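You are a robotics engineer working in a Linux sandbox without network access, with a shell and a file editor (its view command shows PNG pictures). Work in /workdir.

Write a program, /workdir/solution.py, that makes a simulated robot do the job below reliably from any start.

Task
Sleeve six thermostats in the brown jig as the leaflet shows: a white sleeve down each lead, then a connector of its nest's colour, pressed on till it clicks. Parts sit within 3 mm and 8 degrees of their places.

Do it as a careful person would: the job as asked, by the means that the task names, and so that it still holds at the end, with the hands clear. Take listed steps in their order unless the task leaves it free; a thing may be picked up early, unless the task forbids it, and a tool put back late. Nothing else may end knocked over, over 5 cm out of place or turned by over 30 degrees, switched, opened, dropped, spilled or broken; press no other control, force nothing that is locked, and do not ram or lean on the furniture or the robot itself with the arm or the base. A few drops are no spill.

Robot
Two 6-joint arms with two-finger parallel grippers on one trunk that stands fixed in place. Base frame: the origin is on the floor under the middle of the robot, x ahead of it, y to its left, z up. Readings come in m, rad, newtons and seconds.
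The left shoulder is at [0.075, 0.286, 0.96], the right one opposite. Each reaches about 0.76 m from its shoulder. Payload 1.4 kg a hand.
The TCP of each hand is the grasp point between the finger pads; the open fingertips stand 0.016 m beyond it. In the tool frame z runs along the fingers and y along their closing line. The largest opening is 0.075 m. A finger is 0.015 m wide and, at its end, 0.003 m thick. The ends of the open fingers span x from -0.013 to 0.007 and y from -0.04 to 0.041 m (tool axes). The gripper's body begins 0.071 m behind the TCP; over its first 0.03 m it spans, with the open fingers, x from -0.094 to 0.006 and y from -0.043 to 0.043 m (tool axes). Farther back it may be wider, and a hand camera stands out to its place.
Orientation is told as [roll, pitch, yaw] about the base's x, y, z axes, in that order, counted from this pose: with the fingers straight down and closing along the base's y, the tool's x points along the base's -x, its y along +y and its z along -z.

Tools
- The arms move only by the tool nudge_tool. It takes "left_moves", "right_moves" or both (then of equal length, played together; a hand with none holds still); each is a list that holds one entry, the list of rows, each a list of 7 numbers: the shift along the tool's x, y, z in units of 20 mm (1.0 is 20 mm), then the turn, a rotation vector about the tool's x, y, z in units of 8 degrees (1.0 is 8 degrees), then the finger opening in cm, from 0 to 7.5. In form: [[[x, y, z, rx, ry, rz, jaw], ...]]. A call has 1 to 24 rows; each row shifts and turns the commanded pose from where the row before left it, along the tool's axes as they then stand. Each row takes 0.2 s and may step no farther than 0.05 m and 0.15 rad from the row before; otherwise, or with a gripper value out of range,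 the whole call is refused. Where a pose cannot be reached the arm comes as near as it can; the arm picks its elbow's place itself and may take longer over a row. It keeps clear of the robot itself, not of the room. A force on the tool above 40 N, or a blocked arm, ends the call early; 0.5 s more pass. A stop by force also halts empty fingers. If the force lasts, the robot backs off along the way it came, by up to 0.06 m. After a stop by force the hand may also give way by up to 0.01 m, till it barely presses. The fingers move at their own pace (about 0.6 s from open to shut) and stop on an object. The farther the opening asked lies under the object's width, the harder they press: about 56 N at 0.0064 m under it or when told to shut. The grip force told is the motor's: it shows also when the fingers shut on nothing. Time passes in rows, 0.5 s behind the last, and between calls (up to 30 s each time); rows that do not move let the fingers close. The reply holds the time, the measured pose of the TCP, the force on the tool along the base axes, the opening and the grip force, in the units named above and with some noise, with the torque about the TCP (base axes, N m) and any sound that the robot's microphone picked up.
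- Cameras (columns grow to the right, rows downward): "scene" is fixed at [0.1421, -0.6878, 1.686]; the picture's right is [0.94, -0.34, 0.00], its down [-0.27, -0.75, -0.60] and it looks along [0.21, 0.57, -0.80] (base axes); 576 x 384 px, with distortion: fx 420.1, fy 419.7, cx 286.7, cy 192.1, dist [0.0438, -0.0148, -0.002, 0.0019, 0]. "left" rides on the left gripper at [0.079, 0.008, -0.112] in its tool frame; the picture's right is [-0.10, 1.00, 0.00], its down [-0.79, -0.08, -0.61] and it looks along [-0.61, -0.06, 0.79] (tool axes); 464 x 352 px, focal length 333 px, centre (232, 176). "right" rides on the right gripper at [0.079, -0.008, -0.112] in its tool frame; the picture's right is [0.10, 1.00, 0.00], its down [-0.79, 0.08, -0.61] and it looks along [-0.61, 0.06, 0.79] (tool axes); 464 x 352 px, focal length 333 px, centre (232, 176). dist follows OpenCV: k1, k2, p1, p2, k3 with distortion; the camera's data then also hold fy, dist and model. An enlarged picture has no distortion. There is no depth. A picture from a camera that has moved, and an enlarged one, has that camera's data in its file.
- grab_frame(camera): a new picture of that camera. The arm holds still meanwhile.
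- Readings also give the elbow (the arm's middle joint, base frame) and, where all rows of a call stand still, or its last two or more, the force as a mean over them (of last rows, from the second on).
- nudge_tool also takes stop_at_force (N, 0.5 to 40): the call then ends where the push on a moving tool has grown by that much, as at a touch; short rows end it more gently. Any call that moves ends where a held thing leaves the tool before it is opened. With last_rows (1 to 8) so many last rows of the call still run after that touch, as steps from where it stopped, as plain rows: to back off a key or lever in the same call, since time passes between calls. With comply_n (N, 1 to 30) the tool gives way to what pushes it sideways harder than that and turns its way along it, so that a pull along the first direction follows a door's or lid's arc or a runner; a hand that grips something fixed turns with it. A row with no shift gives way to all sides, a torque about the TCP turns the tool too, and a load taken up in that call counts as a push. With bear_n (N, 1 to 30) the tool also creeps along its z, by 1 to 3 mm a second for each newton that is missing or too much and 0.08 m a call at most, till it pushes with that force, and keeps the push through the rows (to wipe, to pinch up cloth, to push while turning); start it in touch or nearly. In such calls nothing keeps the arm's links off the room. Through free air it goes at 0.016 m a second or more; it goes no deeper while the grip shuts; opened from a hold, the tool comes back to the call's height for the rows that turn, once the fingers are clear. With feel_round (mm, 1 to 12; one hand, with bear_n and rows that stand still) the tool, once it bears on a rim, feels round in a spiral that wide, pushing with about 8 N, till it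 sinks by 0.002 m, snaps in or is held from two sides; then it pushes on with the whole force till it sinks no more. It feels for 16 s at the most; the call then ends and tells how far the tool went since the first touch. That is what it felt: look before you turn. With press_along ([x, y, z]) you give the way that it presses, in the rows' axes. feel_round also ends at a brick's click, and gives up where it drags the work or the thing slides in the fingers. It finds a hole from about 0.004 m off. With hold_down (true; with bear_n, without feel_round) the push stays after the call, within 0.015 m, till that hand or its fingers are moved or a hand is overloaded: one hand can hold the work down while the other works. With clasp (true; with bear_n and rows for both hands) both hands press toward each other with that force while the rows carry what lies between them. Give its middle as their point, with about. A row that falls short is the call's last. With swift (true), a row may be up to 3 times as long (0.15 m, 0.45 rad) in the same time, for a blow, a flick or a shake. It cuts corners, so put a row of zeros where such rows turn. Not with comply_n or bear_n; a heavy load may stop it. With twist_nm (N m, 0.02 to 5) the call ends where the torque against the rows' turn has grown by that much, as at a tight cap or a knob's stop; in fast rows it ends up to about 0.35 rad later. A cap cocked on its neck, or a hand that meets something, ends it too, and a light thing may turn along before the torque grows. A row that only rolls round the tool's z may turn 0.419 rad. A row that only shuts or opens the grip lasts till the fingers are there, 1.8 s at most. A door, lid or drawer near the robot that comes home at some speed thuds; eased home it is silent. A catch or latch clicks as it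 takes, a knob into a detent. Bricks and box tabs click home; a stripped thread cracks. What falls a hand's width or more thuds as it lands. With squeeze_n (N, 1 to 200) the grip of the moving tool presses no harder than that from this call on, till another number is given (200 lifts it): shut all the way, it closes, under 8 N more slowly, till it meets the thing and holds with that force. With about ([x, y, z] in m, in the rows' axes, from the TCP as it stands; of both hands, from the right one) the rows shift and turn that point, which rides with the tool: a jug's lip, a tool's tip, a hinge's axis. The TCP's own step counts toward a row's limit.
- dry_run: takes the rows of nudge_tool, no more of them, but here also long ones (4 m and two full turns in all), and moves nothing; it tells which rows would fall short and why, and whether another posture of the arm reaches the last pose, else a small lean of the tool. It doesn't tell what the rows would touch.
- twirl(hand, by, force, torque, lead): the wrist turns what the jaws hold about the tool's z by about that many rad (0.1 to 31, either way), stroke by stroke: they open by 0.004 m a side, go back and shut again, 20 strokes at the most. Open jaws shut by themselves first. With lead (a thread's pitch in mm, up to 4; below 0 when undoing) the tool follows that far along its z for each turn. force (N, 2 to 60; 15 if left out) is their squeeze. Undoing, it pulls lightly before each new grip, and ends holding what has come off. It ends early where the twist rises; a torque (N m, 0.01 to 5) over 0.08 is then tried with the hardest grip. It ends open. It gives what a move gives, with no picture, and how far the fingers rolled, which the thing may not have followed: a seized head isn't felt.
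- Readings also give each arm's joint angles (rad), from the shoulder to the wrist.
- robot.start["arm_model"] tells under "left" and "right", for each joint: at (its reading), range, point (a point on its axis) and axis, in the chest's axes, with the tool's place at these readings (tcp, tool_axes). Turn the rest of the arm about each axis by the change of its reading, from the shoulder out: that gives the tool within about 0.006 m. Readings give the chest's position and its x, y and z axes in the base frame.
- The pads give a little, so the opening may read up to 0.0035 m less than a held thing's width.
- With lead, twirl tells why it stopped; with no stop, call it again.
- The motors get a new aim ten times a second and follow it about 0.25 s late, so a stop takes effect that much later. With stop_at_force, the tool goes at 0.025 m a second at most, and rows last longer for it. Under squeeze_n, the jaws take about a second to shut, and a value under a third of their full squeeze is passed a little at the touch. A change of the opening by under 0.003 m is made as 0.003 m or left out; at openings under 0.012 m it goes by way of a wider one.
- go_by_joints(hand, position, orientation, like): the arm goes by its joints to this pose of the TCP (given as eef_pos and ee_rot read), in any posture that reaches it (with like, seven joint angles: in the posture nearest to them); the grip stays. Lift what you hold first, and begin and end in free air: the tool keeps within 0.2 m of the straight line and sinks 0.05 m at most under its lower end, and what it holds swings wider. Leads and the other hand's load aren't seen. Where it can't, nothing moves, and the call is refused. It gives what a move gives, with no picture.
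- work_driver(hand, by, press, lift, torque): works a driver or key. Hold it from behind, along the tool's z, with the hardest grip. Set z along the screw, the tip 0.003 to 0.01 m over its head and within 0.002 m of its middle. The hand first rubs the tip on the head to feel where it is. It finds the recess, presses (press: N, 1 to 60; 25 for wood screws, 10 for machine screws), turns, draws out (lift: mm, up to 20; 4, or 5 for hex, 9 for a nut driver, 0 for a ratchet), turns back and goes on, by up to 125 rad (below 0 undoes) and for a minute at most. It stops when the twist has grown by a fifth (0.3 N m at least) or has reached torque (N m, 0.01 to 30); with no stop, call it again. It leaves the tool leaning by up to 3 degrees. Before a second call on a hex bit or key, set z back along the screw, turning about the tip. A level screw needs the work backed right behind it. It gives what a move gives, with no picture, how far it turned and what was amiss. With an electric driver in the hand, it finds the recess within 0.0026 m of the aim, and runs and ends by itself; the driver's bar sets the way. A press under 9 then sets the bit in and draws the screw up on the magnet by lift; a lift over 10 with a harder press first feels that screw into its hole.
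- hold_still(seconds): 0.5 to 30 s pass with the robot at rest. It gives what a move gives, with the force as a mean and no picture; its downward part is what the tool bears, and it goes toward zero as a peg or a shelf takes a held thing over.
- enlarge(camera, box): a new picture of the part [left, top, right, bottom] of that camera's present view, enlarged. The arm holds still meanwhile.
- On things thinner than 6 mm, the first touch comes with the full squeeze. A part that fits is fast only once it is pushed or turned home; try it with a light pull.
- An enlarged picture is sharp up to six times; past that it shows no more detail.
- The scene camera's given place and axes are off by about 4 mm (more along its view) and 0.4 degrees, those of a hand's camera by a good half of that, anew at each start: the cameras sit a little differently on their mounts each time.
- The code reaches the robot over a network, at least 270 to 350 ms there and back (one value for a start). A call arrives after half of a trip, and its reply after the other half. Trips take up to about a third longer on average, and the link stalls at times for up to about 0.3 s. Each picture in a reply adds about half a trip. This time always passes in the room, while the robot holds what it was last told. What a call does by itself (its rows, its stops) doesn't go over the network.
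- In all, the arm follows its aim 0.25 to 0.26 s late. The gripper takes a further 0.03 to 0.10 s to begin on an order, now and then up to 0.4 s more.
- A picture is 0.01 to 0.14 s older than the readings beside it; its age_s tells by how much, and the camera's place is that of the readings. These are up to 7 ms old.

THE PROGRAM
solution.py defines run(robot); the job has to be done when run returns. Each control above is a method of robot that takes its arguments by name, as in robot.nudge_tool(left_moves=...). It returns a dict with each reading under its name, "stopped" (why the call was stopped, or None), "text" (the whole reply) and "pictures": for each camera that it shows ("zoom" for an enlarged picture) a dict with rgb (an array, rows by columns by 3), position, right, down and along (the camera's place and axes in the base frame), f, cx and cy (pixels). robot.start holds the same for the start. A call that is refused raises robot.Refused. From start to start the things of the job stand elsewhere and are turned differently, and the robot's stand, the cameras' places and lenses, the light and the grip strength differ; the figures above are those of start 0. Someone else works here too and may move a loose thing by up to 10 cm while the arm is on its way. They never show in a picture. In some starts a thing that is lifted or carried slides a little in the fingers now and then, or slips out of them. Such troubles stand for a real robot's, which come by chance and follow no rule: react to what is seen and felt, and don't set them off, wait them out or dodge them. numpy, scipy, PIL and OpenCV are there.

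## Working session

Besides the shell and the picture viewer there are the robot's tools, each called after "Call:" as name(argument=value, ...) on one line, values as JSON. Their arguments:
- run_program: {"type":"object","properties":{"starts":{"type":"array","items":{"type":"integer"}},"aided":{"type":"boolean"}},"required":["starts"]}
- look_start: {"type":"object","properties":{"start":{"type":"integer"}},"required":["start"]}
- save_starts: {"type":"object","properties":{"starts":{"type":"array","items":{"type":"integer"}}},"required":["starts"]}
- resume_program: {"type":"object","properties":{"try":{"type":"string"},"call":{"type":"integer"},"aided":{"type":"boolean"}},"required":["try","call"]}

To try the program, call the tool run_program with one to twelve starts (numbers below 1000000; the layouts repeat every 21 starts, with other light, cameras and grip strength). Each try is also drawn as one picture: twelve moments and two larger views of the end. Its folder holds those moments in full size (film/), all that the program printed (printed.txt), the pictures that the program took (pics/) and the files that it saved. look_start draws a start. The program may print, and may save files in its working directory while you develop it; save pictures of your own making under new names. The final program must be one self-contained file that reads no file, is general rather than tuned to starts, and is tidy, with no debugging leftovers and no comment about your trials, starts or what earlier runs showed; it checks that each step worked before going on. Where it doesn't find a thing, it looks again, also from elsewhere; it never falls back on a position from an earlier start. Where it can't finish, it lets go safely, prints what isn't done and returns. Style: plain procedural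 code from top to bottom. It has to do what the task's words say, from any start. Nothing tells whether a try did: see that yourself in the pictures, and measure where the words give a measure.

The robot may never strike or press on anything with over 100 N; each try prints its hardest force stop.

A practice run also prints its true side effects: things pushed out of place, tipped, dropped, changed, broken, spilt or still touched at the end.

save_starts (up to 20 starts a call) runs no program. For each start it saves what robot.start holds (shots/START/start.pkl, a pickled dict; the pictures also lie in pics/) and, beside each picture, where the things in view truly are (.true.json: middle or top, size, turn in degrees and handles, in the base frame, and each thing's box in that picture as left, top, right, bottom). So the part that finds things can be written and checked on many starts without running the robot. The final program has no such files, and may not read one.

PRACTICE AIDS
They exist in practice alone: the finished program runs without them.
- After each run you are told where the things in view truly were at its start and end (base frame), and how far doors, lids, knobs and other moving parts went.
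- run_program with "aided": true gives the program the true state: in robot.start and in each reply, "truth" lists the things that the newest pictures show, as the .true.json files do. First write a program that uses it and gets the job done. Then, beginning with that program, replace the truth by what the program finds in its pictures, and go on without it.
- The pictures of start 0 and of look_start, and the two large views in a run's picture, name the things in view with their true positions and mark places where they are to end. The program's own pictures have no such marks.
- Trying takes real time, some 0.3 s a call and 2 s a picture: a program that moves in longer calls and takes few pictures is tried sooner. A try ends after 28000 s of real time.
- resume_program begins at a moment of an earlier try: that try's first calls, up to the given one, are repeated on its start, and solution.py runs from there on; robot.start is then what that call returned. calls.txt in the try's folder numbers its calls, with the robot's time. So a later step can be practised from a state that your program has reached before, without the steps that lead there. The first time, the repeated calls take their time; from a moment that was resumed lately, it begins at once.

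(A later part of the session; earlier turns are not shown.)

```bash
cd /workdir; cat src/75_fit.py
```

```text
# ---------------------------------------------------------------- fitting the parts

# How far the joints give under a torque (rad per N m): at their motors, which the readings show, and beyond them.
MOTOR_GIVE = 1 / np.array([350, 350, 350, 13, 13, 13])
HIDDEN_GIVE = np.array([1.2, 1.2, 1.2, 5, 5, 5]) * 1e-3


def in_nest(nest, *kinds):
    return [part for part in world["parts"] if part.get("nest") == nest and (part["kind"] in kinds or not kinds)]


def post_watcher(part, nest, unlike):
    """Bring the free hand's camera to where it sees the work at a nest from the side, or else make way for the scene camera.

    Returns the watch: the arm whose camera it is (None for the scene camera) and its line of sight. None if no camera can see.
    """
    arm = arms[part["held"]]
    watcher, spot = other_arm(arm), work_spots(part["kind"], nest)[0]
    watcher["jaw"] = WATCHING_JAW
    for number, (_, pose) in zip(range(65), watch_poses(arm, part, nest, tool_pose(arm), unlike)):
        if np.sqrt(number) % 1 == 0 and find_way(watcher, pose):
            travel(watcher, *pose)
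            return dict(arm=watcher, sight=unit(spot - camera_of(watcher)["pose"][0]))
    park(watcher)
    if (np.isfinite(watching_cost(world["scene"][0], arm, part, nest, tool_pose(arm))[0])
            and not blocked(world["scene"][0], spot, balls_of(watcher, tool_pose(watcher), WATCHING_JAW)).any()):
        return dict(arm=None, sight=unit(spot - world["scene"][0]))
    return None


def measure_thermostat(arm, watch, part):
    """Find where the held thermostat is over the jig. Its lead can only tilt between the pads."""
    tool = tool_pose(arm)
    foot, axes = carried(tool, part["grip"])
    closing = tool[1][:, 1]
    part["frame"] = (foot, turn(np.cross(axes[:, 2], unit(axes[:, 2] - (axes[:, 2] @ closing) * closing))) @ axes)
    views = [look_closely(who, middle_of(part), 0.125) for who in [arm] + ([watch["arm"]] if watch else [])]
    views = [unhidden(view, part) for view in views if not view["arm"] or locate_camera(view, 1 * DEG)]
    tool = tool_pose(arm)
    part["frame"] = (placed(tool, part["grip"][0]), part["frame"][1])
    ways = freedom(5 * MM * np.eye(3), [0.03 * closing, 0.2 * UP])
    frame, quality = fit_part(views, part, ways, 5 * MM) if len(views) > 1 else (None, 0)
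    if quality < 0.7 and views:
        frame, quality = max((fit_part([view], part, across_sight(view, part), 5 * MM) for view in views), key=lambda fit: fit[1])
    log("  thermostat", [view["n"] for view in views], frame and (frame[0] - part["frame"][0]) / MM, frame and turn_of(frame[1] @ part["frame"][1].T) / DEG, quality) #dbg
    if quality < 0.55:
        raise Trouble("the thermostat in the hand could not be made out")
    part["frame"] = frame
    note_grip(arm, part, grip_of(tool, part))


def seat(arm, watch, part, nest):
    """Put the held thermostat into its nest."""
    foot, axes = nest_frame(nest)
    for _ in range(4):
        before = carried(tool_pose(arm), part["grip"])
        measure_thermostat(arm, watch, part)
        over = foot + 8 * MM * UP
        settle(arm, *tool_for((over, axes), part["grip"]), about=over, tries=4)
        if norm(flat(part["frame"][0] - before[0])) < 1.2 * MM and norm(flat(part["frame"][0] - foot)) < 4 * MM:
            break
    for radius in (2 * MM, 3 * MM, 0):
        lower(arm, part["grip"][0], foot, 14 * MM)
        if not radius or placed(tool_pose(arm), part["grip"][0])[2] < foot[2] + 1.5 * MM:
            break
        wiggle(arm, foot, radius, 2.5 * DEG)
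        ease_off(arm)
    ease_off(arm)
    measure_thermostat(arm, watch, part)
    off, spin = part["frame"][0] - foot, turn_of(part["frame"][1] @ axes.T)
    log("seated?", off / MM, spin / DEG) #dbg
    if norm(flat(off)) > 2.5 * MM or off[2] > 3 * MM or norm(spin) > 6 * DEG:
        raise Trouble("the thermostat did not go into its nest")


def find_sleeved_lead(view, sleeve_top, top):
    """How far a lead that comes out of a sleeve lies aside, and how clearly it shows. Either may be lost in its background."""
    side = across_view(view, top)

    def lead(near, reach):
        _, aside, clear = find_rod(view, sleeve_top + near * side + 1 * MM * UP, top + near * side, LEAD_RADIUS, reach, 0.5 * MM)
        return near + aside, clear

    def sleeve(near, reach):
        _, aside, clear = find_rod(view, sleeve_top + near * side - 30 * MM * UP, sleeve_top + near * side, SLEEVE_RADIUS, reach, 1 * MM)
        return near + aside, clear

    by_lead, by_sleeve = lead(0, 6 * MM), sleeve(0, 6 * MM)
    inner, outer = max((by_lead, sleeve(by_lead[0], 1 * MM)), (lead(by_sleeve[0], 1 * MM), by_sleeve),
                       key=lambda pair: pair[0][1] + pair[1][1])
    log("      sleeved", np.array(inner) / (MM, 1), np.array(outer) / (MM, 1)) #dbg
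    return inner if inner[1] > min(outer[1], 0.55) else outer


def lead_correction(view, kind, tip, foot):
    """The shift that puts a picture's camera right, told by where a lead shows in it under a part's foot."""
    top, ends = tip + (min(foot[2] - tip[2], 0) - 2 * MM) * UP, []
    if kind == "connector":
        ends.append((tip - (LEAD_TOP - SLEEVE_FOOT - SLEEVE_LENGTH) * UP, SLEEVE_RADIUS))
        aside, clear = find_sleeved_lead(view, ends[0][0], top)
    else:
        _, aside, clear = find_rod(view, top - 30 * MM * UP, top, LEAD_RADIUS, 6 * MM, 1 * MM)
    log("    lead", view["n"], aside / MM, clear) #dbg
    if clear < 0.45:
        raise Trouble("the lead does not show")
    shift = -aside * across_view(view, tip)
    if foot[2] - tip[2] > 1 * MM + CONNECTOR_RADIUS * np.tan(np.arcsin(unit(view["pose"][0] - tip)[2])) * (kind == "connector"):
        ends.append((tip - 0.8 * MM * UP, LEAD_RADIUS))
    for end, radius in ends:
        _, below, plain = find_end(shifted(view, shift), (end, turn([np.pi, 0, 0])), radius, 8 * MM, (0.9 * MM, 6 * MM))
        log("      end", radius / MM, below / MM, plain) #dbg
        if plain > 0.45:
            return shift + below * UP
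    return shift


def shifted(view, shift):
    return dict(view, pose=(view["pose"][0] + shift, view["pose"][1]))


def measure_over(arm, watch, part, tip, reach):
    """Find by two cameras where the held sleeve or connector is, as measured from a lead. Returns by how much it was off."""
    frame, kind = carried(tool_pose(arm), part["grip"]), part["kind"]
    axis = frame[1][:, 2]
    radius, length = (SLEEVE_RADIUS, 22 * MM) if kind == "sleeve" else (CONNECTOR_RADIUS, 7 * MM)
    views = [look_closely(who, (tip + frame[0]) / 2 - 5 * MM * UP, 0.1) for who in (arm, watch["arm"])]
    if "shift" not in watch:
        watch["shift"] = lead_correction(views[1], kind, tip, frame[0])
    ways, misses, leans = [], [], []
    for view in (shifted(views[0], lead_correction(views[0], kind, tip, frame[0])), shifted(views[1], watch["shift"])):
        side = across_view(view, tip)
        beside, above, quality = find_end(view, frame, radius, min(length, 8 * MM), (reach, (2 if kind == "sleeve" else 1.3) * reach))
        foot, lean = frame[0] + beside * side + above * axis, 0
        if kind == "sleeve" or view["arm"] is not arm:
            low, high, clear = find_rod(view, foot + 0.5 * MM * axis, foot + length * axis, radius, 2 * MM, 0.25 * length)
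            if clear > 0.5:
                beside, lean = beside + low, (high - low) / length
        log("  over", view["n"], "part", beside / MM, above / MM, lean / DEG, quality) #dbg
        if quality < (0.55 + 0.15 * ramp(abs(lean), 4 * DEG, 10 * DEG) if kind == "sleeve" else 0.5):
            raise Trouble("the end of the %s does not show" % kind)
        upward = np.cross(unit(tip - view["pose"][0]), side)
        ways += [side, 0.1 * upward]
        misses += [beside, 0.1 * above * (upward @ axis)]
        leans += [lean if kind == "sleeve" else np.clip(lean * ramp(abs(lean), 0.5 * DEG, 4 * DEG), -6 * DEG, 6 * DEG), 0]
    shift = np.linalg.lstsq(ways, misses, rcond=None)[0]
    spin = np.cross(axis, np.linalg.lstsq(ways, leans, rcond=None)[0])
    part["frame"] = (frame[0] + shift, turn(spin) @ frame[1])
    note_grip(arm, part, grip_of(tool_pose(arm), part))
    log("  foot", (part["frame"][0] - tip) / MM, part["frame"][1][:2, 2] / DEG) #dbg
    return norm(flat(shift))


def upright_over(arm, part, foot):
    """The tool pose near the present one in which the held part stands upright at foot."""
    frame = carried(tool_pose(arm), part["grip"])
    return tool_for((foot, turn(np.cross(frame[1][:, 2], UP)) @ frame[1]), part["grip"])


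def start_on_lead(arm, watch, part, tip, depth):
    """Bring the held part's lower end over a lead's tip and down onto it."""
    if watch is None:
        raise Trouble("no second camera can see the lead")
    over = tip + 4 * MM * UP
    for number in range(5):
        surprise = measure_over(arm, watch, part, tip, (4 if number else 9) * MM)
        settle(arm, *upright_over(arm, part, over), 0.6 * MM, about=over, tries=4)
        if number and surprise < 1.3 * MM:
            break
    else:
        raise Trouble("the cameras do not agree on where the %s is" % part["kind"])
    lower(arm, part["grip"][0], tip, placed(tool_pose(arm), part["grip"][0])[2] - tip[2] + depth)
    measure_over(arm, watch, part, tip, 5 * MM)
    off = part["frame"][0] - tip
    log("on lead?", off / MM) #dbg
    if norm(flat(off)) > dict(sleeve=2.5, connector=4)[part["kind"]] * MM or off[2] > dict(sleeve=-3.5, connector=-1)[part["kind"]] * MM:
        raise Trouble("the %s did not go onto the lead" % part["kind"])


def thread(arm, watch, part, nest):
    """Slide the held sleeve down a lead, as far as the hand can go."""
    tip = lead_tip(nest)
    start_on_lead(arm, watch, part, tip, 9 * MM)
    p, axes = tool_pose(arm)
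    drops = np.linspace(0, part["frame"][0][2] - fitted_frame("sleeve", nest)[0][2] - 4 * MM, 15)
    path = (p - drops[:, None] * UP, np.array([axes] * len(drops)))
    near, far = clearance(dict(arm, load=None), *path, 0.016, [part] + in_nest(nest))
    free = np.cumprod((near > 2 * MM) & (far > 3 * MM) & (joint_room(arm, *path) > 0.03)).sum()
    lower(arm, part["grip"][0], tip, max(drops[free - 1] if free else 0, 12 * MM), 7 * MM)


def give_under_push(arm, tool, point, give):
    """Shift of a point of the hand, and the hand's turn, by which the joints give when it pushes down with one newton."""
    basis = error_basis(arm, *tool)[:, :6]
    basis[:3] += np.cross(basis[3:].T, point - tool[0]).T
    return basis @ (give * -basis[2])


def pressing_cost(arm, tool, nest):
    """What speaks against pressing a connector home in this pose: the command has to lead the soft arm by far, and it can
    pass neither into the robot's body nor beyond a joint's stop."""
    give = give_under_push(arm, tool, lead_tip(nest), MOTOR_GIVE + HIDDEN_GIVE)
    aims = [moved_frame(tool, push * give, lead_tip(nest)) for push in (14, 20, 26)]
    middles, radii = arm_balls(arm, *stacked([reading_for(arm, *aim) for aim in aims]))
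    gaps = np.min([box_gap(middles, *box) - radii for box in ROBOT_BODY], (0, 2))
    return ((gaps < 0) | (joint_room(arm, *stacked(aims)) < 0)) @ (3, 2, 1)


def take_push_off(arm, unloaded):
    """Bring the command back to the hand after a press; the hand must not rise beyond this pose and draw the work along."""
    for pose in straight(arm["aim"], reading_for(arm, *unloaded), 0.008, 0.04):
        play(arm, [pose], 1)
        if tool_pose(arm)[0][2] > unloaded[0][2] + 1.5 * MM and arm["force"][2] < 3:
            log("  unloaded early", norm(arm["aim"][0] - arm["reading"][0]) / MM) #dbg
            arm["aim"] = arm["reading"]
            return


def press(arm, watch, part, nest):
    """Press the held connector down its lead till it clicks, keeping it straight as the arm gives."""
    tip = lead_tip(nest)
    foot, push, sunk, resting, clicked, on_the_tip = part["frame"][0], 3.0, 0.0, 0, False, False
    part["nest"] = nest
    hidden_before, strayed = give_under_push(arm, tool_pose(arm), foot, HIDDEN_GIVE) * push, np.zeros(3)
    while push < 36 and resting < 2 and norm(flat(foot - tip)) < 5 * MM and not (on_the_tip and push > 10):
        frame = carried(tool_pose(arm), part["grip"])
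        more = 1 if norm(flat(foot - tip)) > 3 * MM else 4 if arm["force"][2] < 20 else 3
        hidden_now = give_under_push(arm, tool_pose(arm), frame[0], HIDDEN_GIVE) * push - hidden_before
        axis = turn(-hidden_now[3:]) @ frame[1][:, 2]
        ahead = give_under_push(arm, tool_pose(arm), frame[0], MOTOR_GIVE + HIDDEN_GIVE) * more
        if norm(arm["aim"][0] + ahead[:3] - arm["reading"][0]) > 0.088:
            break
        reply = step(arm, ahead[:3] + flat(tip - frame[0] + hidden_now[:3] - strayed) - sunk * UP,
                     ahead[3:] + 0.7 * np.cross(axis, UP), frame[0], pace=0.004, rest=2)
        clicked = clicked or "snap" in reply["text"] or "click" in reply["text"]
        if reply["stopped"]:
            break
        push += more
        hidden_now = give_under_push(arm, tool_pose(arm), foot, HIDDEN_GIVE) * push - hidden_before
        guess = placed(tool_pose(arm), part["grip"][0]) - hidden_now[:3]
        guess, height, quality = flat(guess + strayed) + (foot[2] - 2 * MM) * UP, foot[2], 0
        if watch:
            view = shifted(look_closely(watch["arm"], tip - 5 * MM * UP, 0.1), watch["shift"])
            beside, above, quality = find_end(view, (guess, np.eye(3)), CONNECTOR_RADIUS, 6 * MM, (3.5 * MM, 6 * MM))
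            if quality > 0.45:
                strayed += beside * across_view(view, tip)
                guess, height = guess + beside * across_view(view, tip), guess[2] + above
        sunk, foot = max(foot[2] - height, 0), flat(guess) + height * UP
        on_the_tip = not clicked and quality > 0.45 and foot[2] > tip[2] - 3.2 * MM and push < 12
        resting += clicked or foot[2] < tip[2] - CONNECTOR_DEPTH + 1 * MM
        log("  press", world.get("shots"), push, (foot - tip) / MM, strayed / MM, quality, arm["force"], norm(arm["aim"][0] - arm["reading"][0]) / MM) #dbg
        if clicked and foot[2] < tip[2] - CONNECTOR_DEPTH + 1.5 * MM or "out of reach" in reply["text"]:
            break
    take_push_off(arm, upright_over(arm, part, tip + (foot[2] - tip[2] - 1 * MM) * UP))
    settle(arm, *upright_over(arm, part, flat(tip) + placed(tool_pose(arm), part["grip"][0])[2] * UP), 1.2 * MM, tries=3)
    if on_the_tip or not clicked and foot[2] < tip[2] - CONNECTOR_DEPTH - 4 * MM:
        del part["nest"]
        raise Trouble("the connector is on the lead's tip or beside it")
    part["clicked"] = clicked


def fit(part, nests, costs):
    """Fit a held part at one of these nests and let it go."""
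    arm, kind, grip, failures = arms[part["held"]], part["kind"], part["grip"], []
    while len(failures) < (8 if kind == "sleeve" else 4):
        move = plan_fitting(part, nests, costs, failures)
        if move is None:
            break
        nest, watch = move["nest"], None
        log("FIT", kind, nest, move["cost"], pitch_of(move["over"][1]) / DEG) #dbg
        try:
            travel(arm, *move["over"])
            world["doubted"].add(nest)
            watch = post_watcher(part, nest, [failure["watch"]["sight"] for failure in failures if failure["watch"]])
            if kind == "thermostat":
                seat(arm, watch, part, nest)
            elif kind == "sleeve":
                thread(arm, watch, part, nest)
            else:
                start_on_lead(arm, watch, part, lead_tip(nest), 6 * MM)
                press(arm, watch, part, nest)
        except Trouble as trouble:
            log("TROUBLE in fit:", trouble) #dbg
            if "nest" in part or arm["load"] is None:
                raise
            failures.append(dict(move, watch=watch))
            step(arm, max(move["over"][0][2] - tool_pose(arm)[0][2], 0) * UP, pace=0.004, rest=1)
            note_grip(arm, part, grip)
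        else:
            return leave_fitted(part, nest)
    raise Trouble("the %s could not be fitted" % kind)


def leave_fitted(part, nest):
    """Let go of a part that is in its nest or on its lead, and have it checked."""
    part.update(nest=nest, good=False)
    world["doubted"].add(nest)
    let_go(arms[part["held"]], part, fitted_frame(part["kind"], nest))


def press_again(part):
    """Take hold of a connector that is on its lead but not home, and press it anew."""
    part["fails"] += 1
    move = choose_move(part, fitting_goals(part, [part["nest"]])[0], 0,
                       judge=lambda arm, pose, _: pressing_cost(arm, pose, part["nest"]))
    if move is None:
        raise Trouble("the connector cannot be reached on its lead")
    log("PRESS AGAIN", part["nest"], move["arm"]["side"]) #dbg
    go_and_look(move["arm"], middle_of(part), in_nest(part["nest"]), elevation=40 * DEG)
    grasp(part, move)
    press(move["arm"], None, part, part["nest"])
    leave_fitted(part, part["nest"])


def as_it_should_be(view, part):
    """Whether a picture shows a fitted part in its place; None if it does not show it at all."""
    foot, axes = fitted_frame(part["kind"], part["nest"])
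    if part["kind"] == "sleeve":
        sleeve, lead = (find_rod(view, foot + 8 * MM * UP, foot + 58 * MM * UP, radius, 3 * MM, 2 * MM)[2]
                        for radius in (SLEEVE_RADIUS, LEAD_RADIUS))
        log("  verify sleeve", view["n"], sleeve, lead) #dbg
        return sleeve > max(lead - 0.03, 0.5) or None
    ways = ON_LEVEL if part["kind"] == "thermostat" else freedom([5 * MM * across_view(view, foot), 8 * MM * UP])
    frame, quality = fit_part([unhidden(view, part)], dict(part, frame=(foot, axes)), ways, 6 * MM)
    log("  verify", part["kind"], view["n"], (frame[0] - foot) / MM, turn_of(frame[1] @ axes.T)[2] / DEG, quality, part.get("clicked")) #dbg
    if quality < 0.5:
        return None
    if part["kind"] == "thermostat":
        return norm(frame[0] - foot) < 2.8 * MM and norm(turn_of(frame[1] @ axes.T)) < 7 * DEG
    part["frame"] = (foot + (frame[0] - foot)[2] * UP, axes)
    return norm(flat(frame[0] - foot)) < 4 * MM and frame[0][2] - foot[2] < (4 if part.get("clicked") else 2.2) * MM


def verify(nest):
    """Look at the part that was fitted last at a nest, from more sides if it does not look right, and note what is amiss."""
    part = max(in_nest(nest), key=lambda one: KINDS.index(one["kind"]))
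    target, elevation = middle_of(part), (60 if part["kind"] == "thermostat" else 35) * DEG
    sights, verdicts = [], []
    while len(sights) < 3 and not any(verdicts):
        arm = best_eye(target, in_nest(nest), sights, elevation)
        go_and_look(arm, target, in_nest(nest), sights, elevation=elevation)
        view = look_closely(arm, target, 0.13)
        if part["kind"] == "thermostat":
            locate_camera(view, 1 * DEG)
        sights.append(unit(target - view["pose"][0]))
        verdicts.append(as_it_should_be(view, part))
    part["good"] = any(verdicts)
    log("VERIFIED" if part["good"] else "AMISS", part["kind"], nest, verdicts) #dbg
    if not part["good"] and part["kind"] == "thermostat":
        del part["nest"]
    elif all(verdict is None for verdict in verdicts):
        forget(part)
```

```bash
cd /workdir; cat src/80_start.py src/90_job.py
```

```text
# ---------------------------------------------------------------- getting ready

# The robot's own body: the plate that the arms stand on, the pole between them, and the head.
ROBOT_BODY = [((np.zeros(3), np.eye(3)), low, high) for low, high in (
    ((-0.15, -0.43, 0.78), (0.165, 0.43, 0.895)), ((-0.12, -0.05, 0.85), (0.025, 0.05, 1.5)), ((-0.2, -0.12, 1.45), (0.06, 0.12, 1.6)))]


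def wake_up(robot):
    """Get to know the arms and the cameras."""
    world.update(robot=robot, boxes=list(ROBOT_BODY), screens=ROBOT_BODY[:1], supports=[], parts=[], forgotten=[], doubted=set())
    for side in SIDES:
        arms[side] = new_arm(side, robot.start)
        arms[side]["white"] = white_balance(robot.start["pictures"][side]["rgb"])
    take_readings(robot.start)
    scene = new_view(robot.start["pictures"]["scene"], np.ones(3))
    world["scene"], world["white"] = scene["pose"], white_balance(scene["rgb"])


def calibrate_hand(arm):
    """Raise the hand toward the wall to find how its camera sits, and fold the arm away."""
    for swing, pitch in ((0, 0.7), (-0.4, 0.5), (0.4, 0.5), (0, 0.3)):
        travel(arm, *pose_at(arm, [swing, -0.1, 1.3, pitch, 0, 0]))
        if calibrate_camera(arm):
            break
    park(arm)


def seek(find):
    """Look with the scene camera till find gives something, with the arms swung elsewhere for each new try."""
    for swing in (0.9, 1.5, 0.2, 0.9):
        for arm in arms.values():
            park(arm, swing)
        result = find()
        if result is not None:
            return result
    return None


def sight_jig():
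    x = find_jig(look(None))
    if x is None:
        return None
    view = look_closely(None, level_frame(x, JIG_TOP)[0], 0.55)
    x, share = fit_level(view, JIG_EDGES, x, JIG_TOP, (8, 4, 2, 2))
    world["jig"] = level_frame(x, JIG_TOP)
    log("jig", x * 1000, share, dot_colours(view).max(1)) #dbg
    return [COLOURS[i] for i in dot_colours(view).argmax(1)] if share > 0.4 and dot_colours(view).max(1).min() > 0.2 else None


def sight_holder():
    x = find_holder(look(None, placed(world["jig"], (0, -0.2, 0)), 2))
    if x is None:
        return None
    x, share = fit_level(look_closely(None, level_frame(x, HOLDER_TOP)[0], 0.35), HOLDER_EDGES, x, HOLDER_TOP, (8, 4, 2, 2))
    log("holder", local(world["jig"], level_frame(x, HOLDER_TOP)[0]) * 1000, share) #dbg
    return level_frame(x, HOLDER_TOP)


def find_bench():
    """Find the jig, the holder with its sleeves and the leaflet, and mark what the arms must keep away from."""
    colours = seek(sight_jig)
    if colours is None:
        raise Trouble("the jig was not found")
    jig, world["colours"] = world["jig"], colours
    holder = world["holder"] = seek(sight_holder)
    if holder is None:
        raise Trouble("the sleeves were not found")
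    x = seek(lambda: find_leaflet(look(None)))
    if x is None:
        raise Trouble("the leaflet was not found, so the way past it is unknown")
    log("leaflet", local(jig, level_frame(x, TABLE)[0]) * 1000, wrap(x[2] - heading(jig[1][:, 0])) / DEG) #dbg
    width, height = LEAFLET_SIZE[0] / 2 + 5 * MM, LEAFLET_SIZE[1] + 5 * MM
    leaflet = ((level_frame(x, TABLE)[0], yawed(x[2]) @ turn([0, LEAFLET_LEAN, 0])), (-4 * MM, -width, 0), (0.2, width, height))
    world["supports"] = [(jig, (-0.032, -0.156, -0.02), (0.024, 0.156, 0)), (holder, (-0.084, -0.062, -0.02), (0.084, 0.062, 0))]
    wall = (jig, (0.41, -2, -0.1), (1, 2, 2))
    neighbour = [(jig, (-0.15, NEIGHBOUR, -0.1), (1, 2, 0.04)), (jig, (0.08, 0.52, -0.1), (1, 2, 0.27))]
    world["screens"] = ROBOT_BODY[:1] + [leaflet]
    world["boxes"] = ROBOT_BODY + [leaflet, wall] + neighbour + world["supports"]
    world["parts"] = [sleeve_in(hole) for hole in HOLDER_SLEEVES]


def true_up(arm):
    """Look at the jig from several sides, to learn how the hand truly stands."""
    sights = []
    for y in (0, 0.06, -0.06, 0, 0.1, -0.1):
        if len(arm["sightings"]) < 3:
            target = placed(world["jig"], (0, y, 0))
            view = go_and_look(arm, target, (), sights, 0.025 if arm["sightings"] else 0.06)
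            log("true up", arm["side"], view["n"], view.get("located"), view.get("fit", [0])[:2]) #dbg
            sights.append(unit(target - view["pose"][0]))
    if not arm["sightings"]:
        raise Trouble("the %s hand's camera does not see the jig" % arm["side"])
    park(arm)


# ---------------------------------------------------------------- the job

MOST_TRIES = 7


def open_nests(kind, colour=None):
    """The nests that are ready for a part of this kind, and for a connector, of this colour."""
    return [nest for nest in range(6) if len(in_nest(nest)) == KINDS.index(kind)
            and (kind != "connector" or colour in (None, world["colours"][nest]))]


def nests_for(part):
    """The nests that will need a part like this one; all if it is one too many."""
    return [nest for nest in range(6) if not in_nest(nest, part["kind"])
            and (part["kind"] != "connector" or world["colours"][nest] == part["colour"])] or list(range(6))


def candidates(kind):
    return [part for part in loose(kind) if open_nests(kind, part.get("colour")) and part.get("fails", 0) < MOST_TRIES]


def lacking(kind):
    """Whether too few parts of this kind, or connectors of some colour, are known that may yet be fitted."""
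    wanted = [world["colours"][nest] * (kind == "connector") for nest in range(6) if not in_nest(nest, kind)]
    known = [part["colour"] if kind == "connector" else "" for part in loose(kind) if part.get("fails", 0) < MOST_TRIES]
    return any(wanted.count(colour) > known.count(colour) for colour in wanted)


def inspect(part, arm=None):
    """Look closely at a part with the hand that is given, or with the one that gets there best."""
    if part.get("fails", 0) > 2:
        part.pop("hole", None)
    how = examine_holder if "hole" in part else examine if shows_colour(part) else examine_rod
    how(arm or best_eye(middle_of(part), [part]), part)


def plan_and_take(part, plan):
    """Take a part as plan(sides) chooses, after a fresh look with the hand that does it. Returns the move, or None."""
    fresh = not part.get("examined")
    if fresh:
        inspect(part)
    move = plan(SIDES)
    if move and not (fresh and move["arm"]["side"] == part["examined"]):
        inspect(part, move["arm"])
        move = plan([move["arm"]["side"]])
    if move:
        log("TAKE", part["kind"], part.get("colour"), move["arm"]["side"], "cost", move["cost"], "pitch", pitch_of(move["pose"][1]) / DEG, "grip", local(part["frame"], move["pose"][0]) / MM, move["opening"] / MM) #dbg
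        grasp(part, move)
        lift(move["arm"], part)
    return move


def put_away(part):
    """Put a held part on a free place from which it is easy to fit; or else back where it came from; or else straight down."""
    arm = arms[part["held"]]
    part["stuck"] = part.get("stuck", 0) + 1
    if part["stuck"] > 3:
        lower(arm, np.zeros(3), tool_pose(arm)[0], 0.4, 3 * MM)
        ease_off(arm)
        let_go(arm, part, carried(tool_pose(arm), part["grip"]))
        return
    move = choose_move(part, bench_goals(part, nests_for(part)), 0.02) if part["stuck"] < 3 else None
    log("ASIDE", part["kind"], move and move["frame"][0] * 1000) #dbg
    set_down(arm, part, move["frame"] if move else part["origin"])
    if move:
        part.update(moves=part.get("moves", 0) + 1, tried=[])


def move_aside(part):
    """Move a part to a better place. Tells whether there was a way to."""
    if plan_and_take(part, lambda sides: choose_move(part, bench_goals(part, nests_for(part)), 0.02, False, sides)):
        put_away(part)
        return True
    return False


def by_the_jig(part):
    return box_gap(middle_of(part), *world["supports"][0])


def in_the_way(part):
    """Whether a connector has to be moved before the thermostats stand in the jig."""
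    if support_under(middle_of(part)) == JIG_TOP:
        return True
    if by_the_jig(part) > 0.14 or part.get("moves"):
        return False
    if not part.get("examined"):
        inspect(part)
    move = when_jig_is_full(choose_move, part, *fitting_goals(part, nests_for(part))[:2])
    return move is None or move["cost"] > 2.5


def clear_the_jig():
    """Move the connectors that lie on the jig or close by it. Returns what it costs to fill each nest before the rest are gone."""
    costs = np.zeros(6)
    for part in sorted(loose("connector"), key=by_the_jig):
        if any(part is other for other in world["parts"]) and not part.get("harmless"):
            part["hitches"] = part.get("hitches", 0) + 1
            if part["hitches"] <= MOST_TRIES:
                part["harmless"] = not in_the_way(part)
                if part["harmless"] or move_aside(part):
                    continue
                part["hitches"] -= 1
            distances = norm(flat(np.array([nest_frame(nest)[0] for nest in range(6)]) - middle_of(part)))
            on_jig = support_under(middle_of(part)) == JIG_TOP
            costs += np.where(on_jig & (distances < 30 * MM), np.inf, 6 * ramp(-distances, -0.15, -0.05))
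    return costs


def fit_next(kind):
    """Fit one more part of a kind, or bring one nearer to that. Tells whether there was one to work on."""
    costs = clear_the_jig() if kind == "thermostat" else np.zeros(6)
    if not candidates(kind) or np.isinf(costs[open_nests(kind)]).all():
        return False
    part = min(candidates(kind), key=lambda one: by_the_jig(one) + 0.3 * one.get("fails", 0) - one.get("moves", 0) * (kind == "thermostat"))
    part["fails"] = part.get("fails", 0) + 1
    nests = open_nests(kind, part.get("colour"))
    limit = np.inf if "hole" in part else 5 + 2 * part.get("moves", 0) + part["fails"] + costs[nests].min()

    def plan(sides):
        move = plan_fitting(part, nests, costs, sides=sides) if part["kind"] == kind else None
        return move if move and move["cost"] < limit else None

    if plan_and_take(part, plan):
        fit(part, nests, costs)
    elif part["kind"] == kind and "hole" not in part and move_aside(part):
        part["fails"] -= 0.5
    return True


def empty_the_hands():
    """After a mishap, put down what is held. What has slipped out right over its nest may have dropped into place."""
    for part in [part for part in world["parts"] if part.get("held")]:
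        arm = arms[part["held"]]
        foot = carried(tool_pose(arm), part["grip"])[0]
        below = [nest for nest in open_nests(part["kind"], part.get("colour")) if norm(flat(lead_tip(nest) - foot)) < 8 * MM]
        if "nest" in part:
            leave_fitted(part, part["nest"])
        elif arm["load"] is not None:
            put_away(part)
        elif below:
            log("LOST over its nest", part["kind"], foot * 1000) #dbg
            leave_fitted(part, below[0])
        else:
            log("LOST", part["kind"], foot * 1000) #dbg
            forget(part)
            let_go(arm, part, (flat(foot) + TABLE * UP, np.eye(3)))


def search(kind):
    """Look for missing parts: in the holder, then with the scene camera, then all over the bench with the hands' cameras,
    beginning where the last one got lost. Tells whether they were found."""
    log("SEARCH", kind) #dbg
    last = ([world["jig"][0]] + [middle_of(part) for part in world["forgotten"] if part["kind"] == kind])[-1]
    places = placed(world["jig"], grid((-0.24, -0.12, 0, 0.12, 0.27), (-0.4, -0.2, 0, 0.2, 0.38), TABLE - JIG_TOP)).reshape(-1, 3)
    checked = []

    def look_over(views):
        if kind in PALE:
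            follow_streaks(views, kind, checked)

    if kind == "sleeve":
        attempt(recount_sleeves)
    if lacking(kind):
        attempt(look_over, survey())
    for place in sorted([flat(last) + TABLE * UP, *places], key=lambda one: norm(one - last)):
        if lacking(kind) and room_gap((place + 0.03 * UP)[None], world["parts"])[0] > 0:
            attempt(lambda: look_over([go_and_look(best_eye(place), place, elevation=55 * DEG)]))
    return not lacking(kind)


def attempt(function, *arguments):
    """Tells whether a step went through."""
    try:
        function(*arguments)
        return True
    except Trouble as trouble:
        log("TROUBLE:", trouble) #dbg
        print("A step failed:", trouble)
        return False


def next_step(progress):
    """Do what is most pressing: clear up after a mishap, check what was just fitted, look for what is missing, or fit more.

    progress counts for each kind how often it was sought in vain.
    """
    empty_the_hands()
    while world["doubted"]:
        nest = world["doubted"].pop()
        if in_nest(nest):
            verify(nest)
    slack = [part for nest in range(6) for part in in_nest(nest, "connector") if not part["good"] and part["fails"] < MOST_TRIES]
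    missing = [kind for kind in KINDS if lacking(kind) and progress[kind] < 1]
    kinds = [kind for kind in KINDS if open_nests(kind) and progress[kind] < 3]
    if kinds and kinds[0] != progress.get("stage"): progress["stage"] = kinds[0]; checkpoint(kinds[0]) #dbg
    if slack:
        press_again(slack[0])
    elif missing or kinds:
        if missing or not fit_next(kinds[0]):
            kind = (missing or kinds)[0]
            progress[kind] += 1
            progress[kind] -= 0.8 * search(kind)
    elif not progress["checked"]:
        progress["checked"], world["doubted"] = True, set(range(6))
    else:
        progress["over"] = True


def do_job():
    progress = dict(dict.fromkeys(KINDS, 0), checked=False, over=False)
    for _ in range(200):
        if not progress["over"]:
            attempt(next_step, progress)


def stand_back():
    empty_the_hands()
    for arm in arms.values():
        park(arm)


def report():
    undone = ["nest %d: %s %s" % (nest + 1, kind, "not rightly fitted" if in_nest(nest, kind) else "missing")
              for nest in range(6) for kind in KINDS if not any(part["good"] for part in in_nest(nest, kind))]
    print("Not done: " + "; ".join(undone) if undone else "All six thermostats are sleeved and have their connectors.")


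def run(robot):
    wake_up(robot)
    steps = [(calibrate_hand, arm) for arm in arms.values()] + [(find_bench,), (survey,)] + [(true_up, arm) for arm in arms.values()]
    if all(any(attempt(*one) for _ in range(3)) for one in steps):
        do_job()
    any(attempt(stand_back) for _ in range(4))
    report()
```

```bash
cd /workdir; cat src/50_bench.py; sed -n 1,75p src/60_parts.py
```

```text
# ---------------------------------------------------------------- the jig, the holder and the leaflet

# The jig's frame lies in its top, amid the nests; y runs along the row, the coloured dots lie at -x.
DOTS = np.array([(-21 * MM, y, 0) for y in NEST_Y])
JIG_EDGES = np.vstack([edge_box((-32 * MM, 24 * MM), (-156 * MM, 156 * MM), 0, (8, 50))]
                      + [edge_box((-9.6 * MM, 9.6 * MM), (y - 15.6 * MM, y + 15.6 * MM), 0, (5, 7)) for y in NEST_Y]
                      + [edge_ring(middle, 7 * MM, 16) for middle in DOTS])
HOLDER_EDGES = np.vstack([edge_box((-84 * MM, 84 * MM), (-62 * MM, 62 * MM), 0, (24, 18))]
                         + [edge_ring(middle, 5.3 * MM, 12) for middle in HOLDER_HOLES])
LEAFLET_SIZE, LEAFLET_LEAN = (0.421, 0.304), 29.5 * DEG


def grid(xs, ys, z=0.0):
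    return np.stack(np.broadcast_arrays(np.asarray(xs)[:, None], np.asarray(ys)[None], z), -1)


def level_frame(x, height):
    return np.array([x[0], x[1], height]), yawed(x[2])


def jig_score(view, pixels_of):
    """How well the picture shows the jig where pixels_of puts the points of the jig's frame."""
    def mean(name, points):
        return sample(view[name] * view["free"], pixels_of(points.reshape(-1, 3))).mean(-1)

    ys = np.linspace(-150, 150, 26) * MM
    score = mean("brown", grid(np.array([-8, 12, 20]) * MM, ys))
    score = score - mean("brown", grid(np.array([-44, 36]) * MM, ys))
    score = score - 0.3 * mean("brown", grid(np.array([-20, 0, 20]) * MM, np.array([-172, 172]) * MM))
    for middle, colour in zip(DOTS, world.get("colours", [None] * 6)):
        spot = middle + grid(np.array([-3, 3]) * MM, np.array([-3, 3]) * MM)
        score = score + (mean(colour, spot) if colour else sum(mean(name, spot) for name in COLOURS)) / 4
    return score


def find_jig(view):
    """Place and heading of the jig, sought all over the bench in front of the robot, or None."""
    xs, ys = np.arange(0.1, 0.9, 0.004), np.arange(-0.8, 0.8, 0.004)
    brown = sample(view["brown"] * view["free"], project(view, grid(xs, ys, JIG_TOP)))
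    square = grid(np.arange(-50, 51) * 0.004, np.arange(-50, 51) * 0.004)
    guesses = []
    for angle in np.arange(0, 180, 3) * DEG:
        across, along = np.abs(square @ yawed(angle))[..., :2].transpose(2, 0, 1)
        inside = (across < 0.028) & (along < 0.156)
        around = (across < 0.05) & (along < 0.19) & ~inside
        match = cv2.filter2D(brown, -1, (inside / inside.sum() - around / around.sum()).astype(np.float32),
                             borderType=cv2.BORDER_CONSTANT)
        i, j = np.unravel_index(match.argmax(), match.shape)
        guesses.append((match[i, j], xs[i], ys[j], angle))
    quality, x, y, angle = max(guesses)
    if quality < 0.25:
        return None
    near = np.array([(*(np.array([x, y, 0]) + yawed(a) @ [u, v, 0])[:2], a) for a in angle + np.array([-2, 0, 2, 178, 180, 182]) * DEG
                     for u in np.arange(-12, 13, 3) * MM for v in np.arange(-72, 73, 3) * MM])
    origins = np.c_[near[:, :2], np.full(len(near), JIG_TOP)]
    score = jig_score(view, lambda points: project(view, origins[:, None] + points @ yawed(near[:, 2]).transpose(0, 2, 1)))
    return near[score.argmax()] if score.max() > 0.9 else None


def fit_level(view, edges, x, height, reaches):
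    x, _, miss = fit_edges(view, lambda y: project(view, placed(level_frame(y, height), edges)), x,
                           (0.01, 0.01, 0.05), reaches)
    return x, np.mean(miss < 1.2)


def dot_colours(view):
    spots = project(view, placed(world["jig"], DOTS[:, None] + edge_ring((0, 0, 0), 5 * MM, 12)[:, 0]))
    return np.array([sample(view[name] * view["free"], spots).mean(1) for name in COLOURS]).T


def find_holder(view):
    """Place and heading of the holder, found by its six white sleeves, or None."""
    size = 2 * int(8 * MM * pixels_per_metre(view, world["jig"][0])) + 3
    pale = cv2.GaussianBlur(view["rgb"].min(2), (0, 0), 0.8)
    ridge = cv2.dilate(ramp(cv2.morphologyEx(pale, cv2.MORPH_TOPHAT, np.ones((size, size), np.uint8)), 25, 80),
                       np.ones((3, 3), np.uint8))
    xs, ys = np.arange(-0.2, 0.25, 0.002), np.arange(-0.55, 0.55, 0.002)
    feet = placed(world["jig"], grid(xs, ys, HOLDER_TOP - JIG_TOP))
    standing = np.mean([sample(ridge, project(view, feet + h * UP)) for h in np.arange(4, 50, 5) * MM], 0)
    standing -= 0.5 * np.mean([sample(ridge, project(view, feet + h * UP)) for h in np.array([-12, -7, 57, 62]) * MM], 0)
    match = np.mean([ndimage.shift(standing, -offset[:2] / 0.002, order=1) for offset in HOLDER_SLEEVES], 0)
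    if match.max() < 0.45:
        return None
    return np.r_[feet[np.unravel_index(match.argmax(), match.shape)][:2], heading(world["jig"][1][:, 0])]


def leaflet_edges(inset):
    """The rim of the leaflet, in a level frame amid its lower edge."""
    width, height = LEAFLET_SIZE[0] / 2 - inset, (inset, LEAFLET_SIZE[1] - inset)
    return edge_box(height, (-width, width), 0, (20, 20)) @ turn([0, LEAFLET_LEAN - 90 * DEG, 0]).T


def find_leaflet(view):
    """Place and heading of the leaflet that stands behind the jig, or None."""
    bench = np.median(sample(view["grey"], project(view, placed(world["jig"], edge_box((-0.06, 0.06), (-0.1, 0.2), -0.014, (9, 9))))))
    paper = cv2.GaussianBlur(ramp(view["rgb"].min(2) / bench, 1.4, 1.9), (0, 0), 1)
    x, y, angle = combinations(np.arange(0.08, 0.35, 0.01), np.arange(-0.3, 0.31, 0.015), np.arange(-24, 25, 4) * DEG)
    origins = placed(world["jig"], np.c_[x, y, np.full(len(x), TABLE - JIG_TOP)])
    axes = world["jig"][1] @ yawed(angle)
    inner, outer = (project(view, origins[:, None] + leaflet_edges(inset)[:, 0] @ axes.transpose(0, 2, 1)) for inset in (0.01, -0.01))
    score = ((sample(paper, inner) - sample(paper, outer)) * in_picture(view, outer)).mean(1)
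    best = score.argmax()
    if score[best] < 0.25:
        return None
    return fit_level(view, leaflet_edges(0), np.r_[origins[best, :2], heading(axes[best, :, 0])], TABLE, (5, 3, 2))[0]


def moved_camera(view, x):
    return dict(view, pose=(view["pose"][0] + x[:3], turn(x[3:]) @ view["pose"][1]))


def locate_camera(view, doubt=1.5 * DEG):
    """Correct a hand picture's camera pose by the jig in it. Tells whether that worked."""
    pixels = view["f"] * doubt
    reach = np.arange(-1, 1.01, min(0.25, view["f"] / 110 / pixels)) * pixels
    shifts = grid(reach, reach)[..., :2].reshape(-1, 1, 2)
    guesses = []
    for roll in np.arange(-(doubt // (2 * DEG)), doubt // (2 * DEG) + 1) * 2 * DEG:
        rolled = moved_camera(view, np.r_[0, 0, 0, roll * view["pose"][1][:, 2]])
        score = jig_score(view, lambda points: project(rolled, placed(world["jig"], points)) + shifts)
        score -= 0.02 * norm(shifts[:, 0]) / pixels
        swing = np.cross(rays(rolled, view["centre"] + shifts[score.argmax(), 0]), rolled["pose"][1][:, 2])
        guesses.append((score.max(), roll, turn_of(turn(swing) @ turn(roll * view["pose"][1][:, 2]))))
    score, _, spin = max(guesses)
    x = np.r_[0, 0, 0, spin if score > 0.3 else np.zeros(3)]
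    edges = placed(world["jig"], JIG_EDGES)
    edges = edges[in_picture(view, project(moved_camera(view, x), edges[:, 0]), -20)]
    if len(edges) < 40:
        return False
    scale = view["f"] / 333
    x, information, miss = fit_edges(view, lambda y: project(moved_camera(view, y), edges), x, np.r_[[0.01] * 3, [doubt] * 3],
                                     (8 * scale, 5 * scale, 3 * scale, 2 + scale / 2, 2))
    hits = np.sum(miss < 0.8 + 0.2 * scale)
    view["fit"] = (hits, np.sum(~np.isnan(miss)), x) #dbg
    if hits < 40 or hits < 0.5 * np.sum(~np.isnan(miss)):
        return False
    view["pose"], view["located"] = moved_camera(view, x)["pose"], True
    learn_errors(view["arm"], view["reading"], tool_of(view["arm"], view["pose"], view["arm"]["shift"]), information)
    return True


def calibrate_camera(arm):
    """Find how the camera sits on its mount, from the open fingertips against the light wall."""
    view = look(arm, tool_pose(arm)[0], 1.7)
    tool = true_pose(arm, view["reading"])
    tips = placed(tool, [(6 * MM, s * (arm["opening"] / 2 + 1.2 * MM), 15.7 * MM) for s in (-1, 1)])
    grey = cv2.GaussianBlur(view["grey"], (0, 0), 0.7)
    seen = []
    for u, v in project(view, tips).astype(int):
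        left, top = max(u - 36, 0), max(v - 40, 0)
        patch = cv2.resize(grey[top:v + 50, left:u + 36], None, fx=4, fy=4, interpolation=cv2.INTER_CUBIC)
        wall, finger = np.median(patch[:40]), np.percentile(patch, 5)
        labels = ndimage.label(patch < (wall + finger) / 2)[0]
        rows, columns = np.nonzero(labels == np.bincount(labels[-1], minlength=2)[1:].argmax() + 1)
        if wall < 1.6 * finger + 15 or len(rows) < 2000 or rows.min() < 8:
            return False
        end = rows < rows.min() + 10
        seen.append((np.array([columns[end].mean(), rows.min() - 0.5]) - 1.5) / 4 + (left, top))
    shift = np.zeros(3)
    for _ in range(3):
        miss, slopes = jacobian(lambda x: (project(view, tips - tool[1] @ x) - seen).ravel(), shift)
        shift -= np.linalg.lstsq(slopes, miss, rcond=None)[0]
    log("mount", arm["side"], shift / MM, miss) #dbg
    if norm(shift) > 9 * MM or norm(miss) > 4:
        return False
    arm["shift"] = arm["shift"] + shift
    return True


# ---------------------------------------------------------------- the parts in pictures

def block(x, y, z):
    return np.array([(a, b, c) for a in x for b in y for c in z]) * MM


def spindle(profile, x=0, y=0):
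    """Points round a turned shape, given as pairs of height and radius in mm."""
    return np.vstack([edge_ring((x, y, z), radius, 16)[:, 0] for z, radius in profile]) * MM


# A thermostat's frame lies amid its foot, x toward the grey screw. A connector's or a sleeve's lies in its lower
# end, z along it. Shapes are convex solids in drawing order: points, whether they have the part's colour, and
# for those that can hide the rest, the side from which they do.
LEAD_TOP, LEAD_RADIUS = 94 * MM, 1.2 * MM
SLEEVE_LENGTH, SLEEVE_RADIUS = 66 * MM, 2.5 * MM
CONNECTOR_LENGTH, CONNECTOR_RADIUS = 26 * MM, 4.5 * MM
SLEEVE_FOOT, CONNECTOR_DEPTH = 9 * MM, 12 * MM
SHAPES = dict(
    thermostat=[(block((-13, 13), (-6.5, 6.5), (5.5, 7)), 1, None),
                (block((-8, 4), (6.3, 7.6), (5, 8)), 1, None),
                (block((-2, 10), (-7.6, -6.3), (5, 8)), 1, None),
                (block((-14, -13), (-4.7, 4.7), (2, 7)), 1, None),
                (spindle([(7, 2), (8.5, 2)], 6, -1), 0, None),
                (spindle([(10, 1.2), (94, 1.2)]), 0, None),
                (block((-15, 15), (8.3, 9), (0, 9)), 0, (0, 1, 0)),
                (block((-15, 15), (-9, -8.3), (0, 9)), 0, (0, -1, 0)),
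                (block((14.3, 15), (-9, 9), (0, 9)), 0, (1, 0, 0))],
    connector=[(spindle([(0, 4.5), (17, 4.5), (20, 3.5)]), 1, None),
               (spindle([(20, 2), (24.5, 2), (26, 1.1)]), 0, (0, 0, 1))])
BALL = spindle([(-1, 0), (-0.7, 0.7), (0, 1), (0.7, 0.7), (1, 0)]) / MM
WIDTHS = dict(thermostat=2 * LEAD_RADIUS, sleeve=2 * SLEEVE_RADIUS, connector=2 * CONNECTOR_RADIUS)
MIDDLES = dict(thermostat=7 * MM * UP, connector=10 * MM * UP, sleeve=33 * MM * UP)


def middle_of(part):
    return placed(part["frame"], MIDDLES[part["kind"]])


def moved_frame(frame, x, about):
    spin = turn(x[3:])
    return about + x[:3] + spin @ (frame[0] - about), spin @ frame[1]


def hull_distance(pixels, spots):
    """How far spots lie outside the convex hull of pixels."""
    hull = pixels[cv2.convexHull(pixels.astype(np.float32), returnPoints=False)[:, 0]]
    along = np.roll(hull, -1, 0) - hull
    real = norm(along) > 1e-3
    normals = unit(along[real]) @ np.array([[0.0, -1.0], [1.0, 0.0]])
    return (spots @ normals.T - dot(hull[real], normals)).max(-1, initial=-1e3)


def paint(patch, kind, frame):
    image = np.zeros(patch["image"].shape)
    eye = local(frame, patch["pose"][0])
    for points, coloured, side in SHAPES[kind]:
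        if side is None or dot(eye - points[0], np.array(side)) > 0:
            cover = np.clip(0.5 - hull_distance(project(patch, placed(frame, points)), patch["spots"]), 0, 1)
            image += cover * (coloured - image)
    return image


def colour_strength(view, colour):
    warm, cold = view["warm"], view["cold"]
    return {"red": warm + cold - 0.15, "blue": cold - warm, "yellow": -cold - 1.2 * warm}[colour]


def off_dots(view, colour):
    """Weights that leave out the fingers, and the jig's dots of this colour."""
    weights = view["free"].copy()
    for middle, name in zip(DOTS, world["colours"]):
        if name == colour:
```

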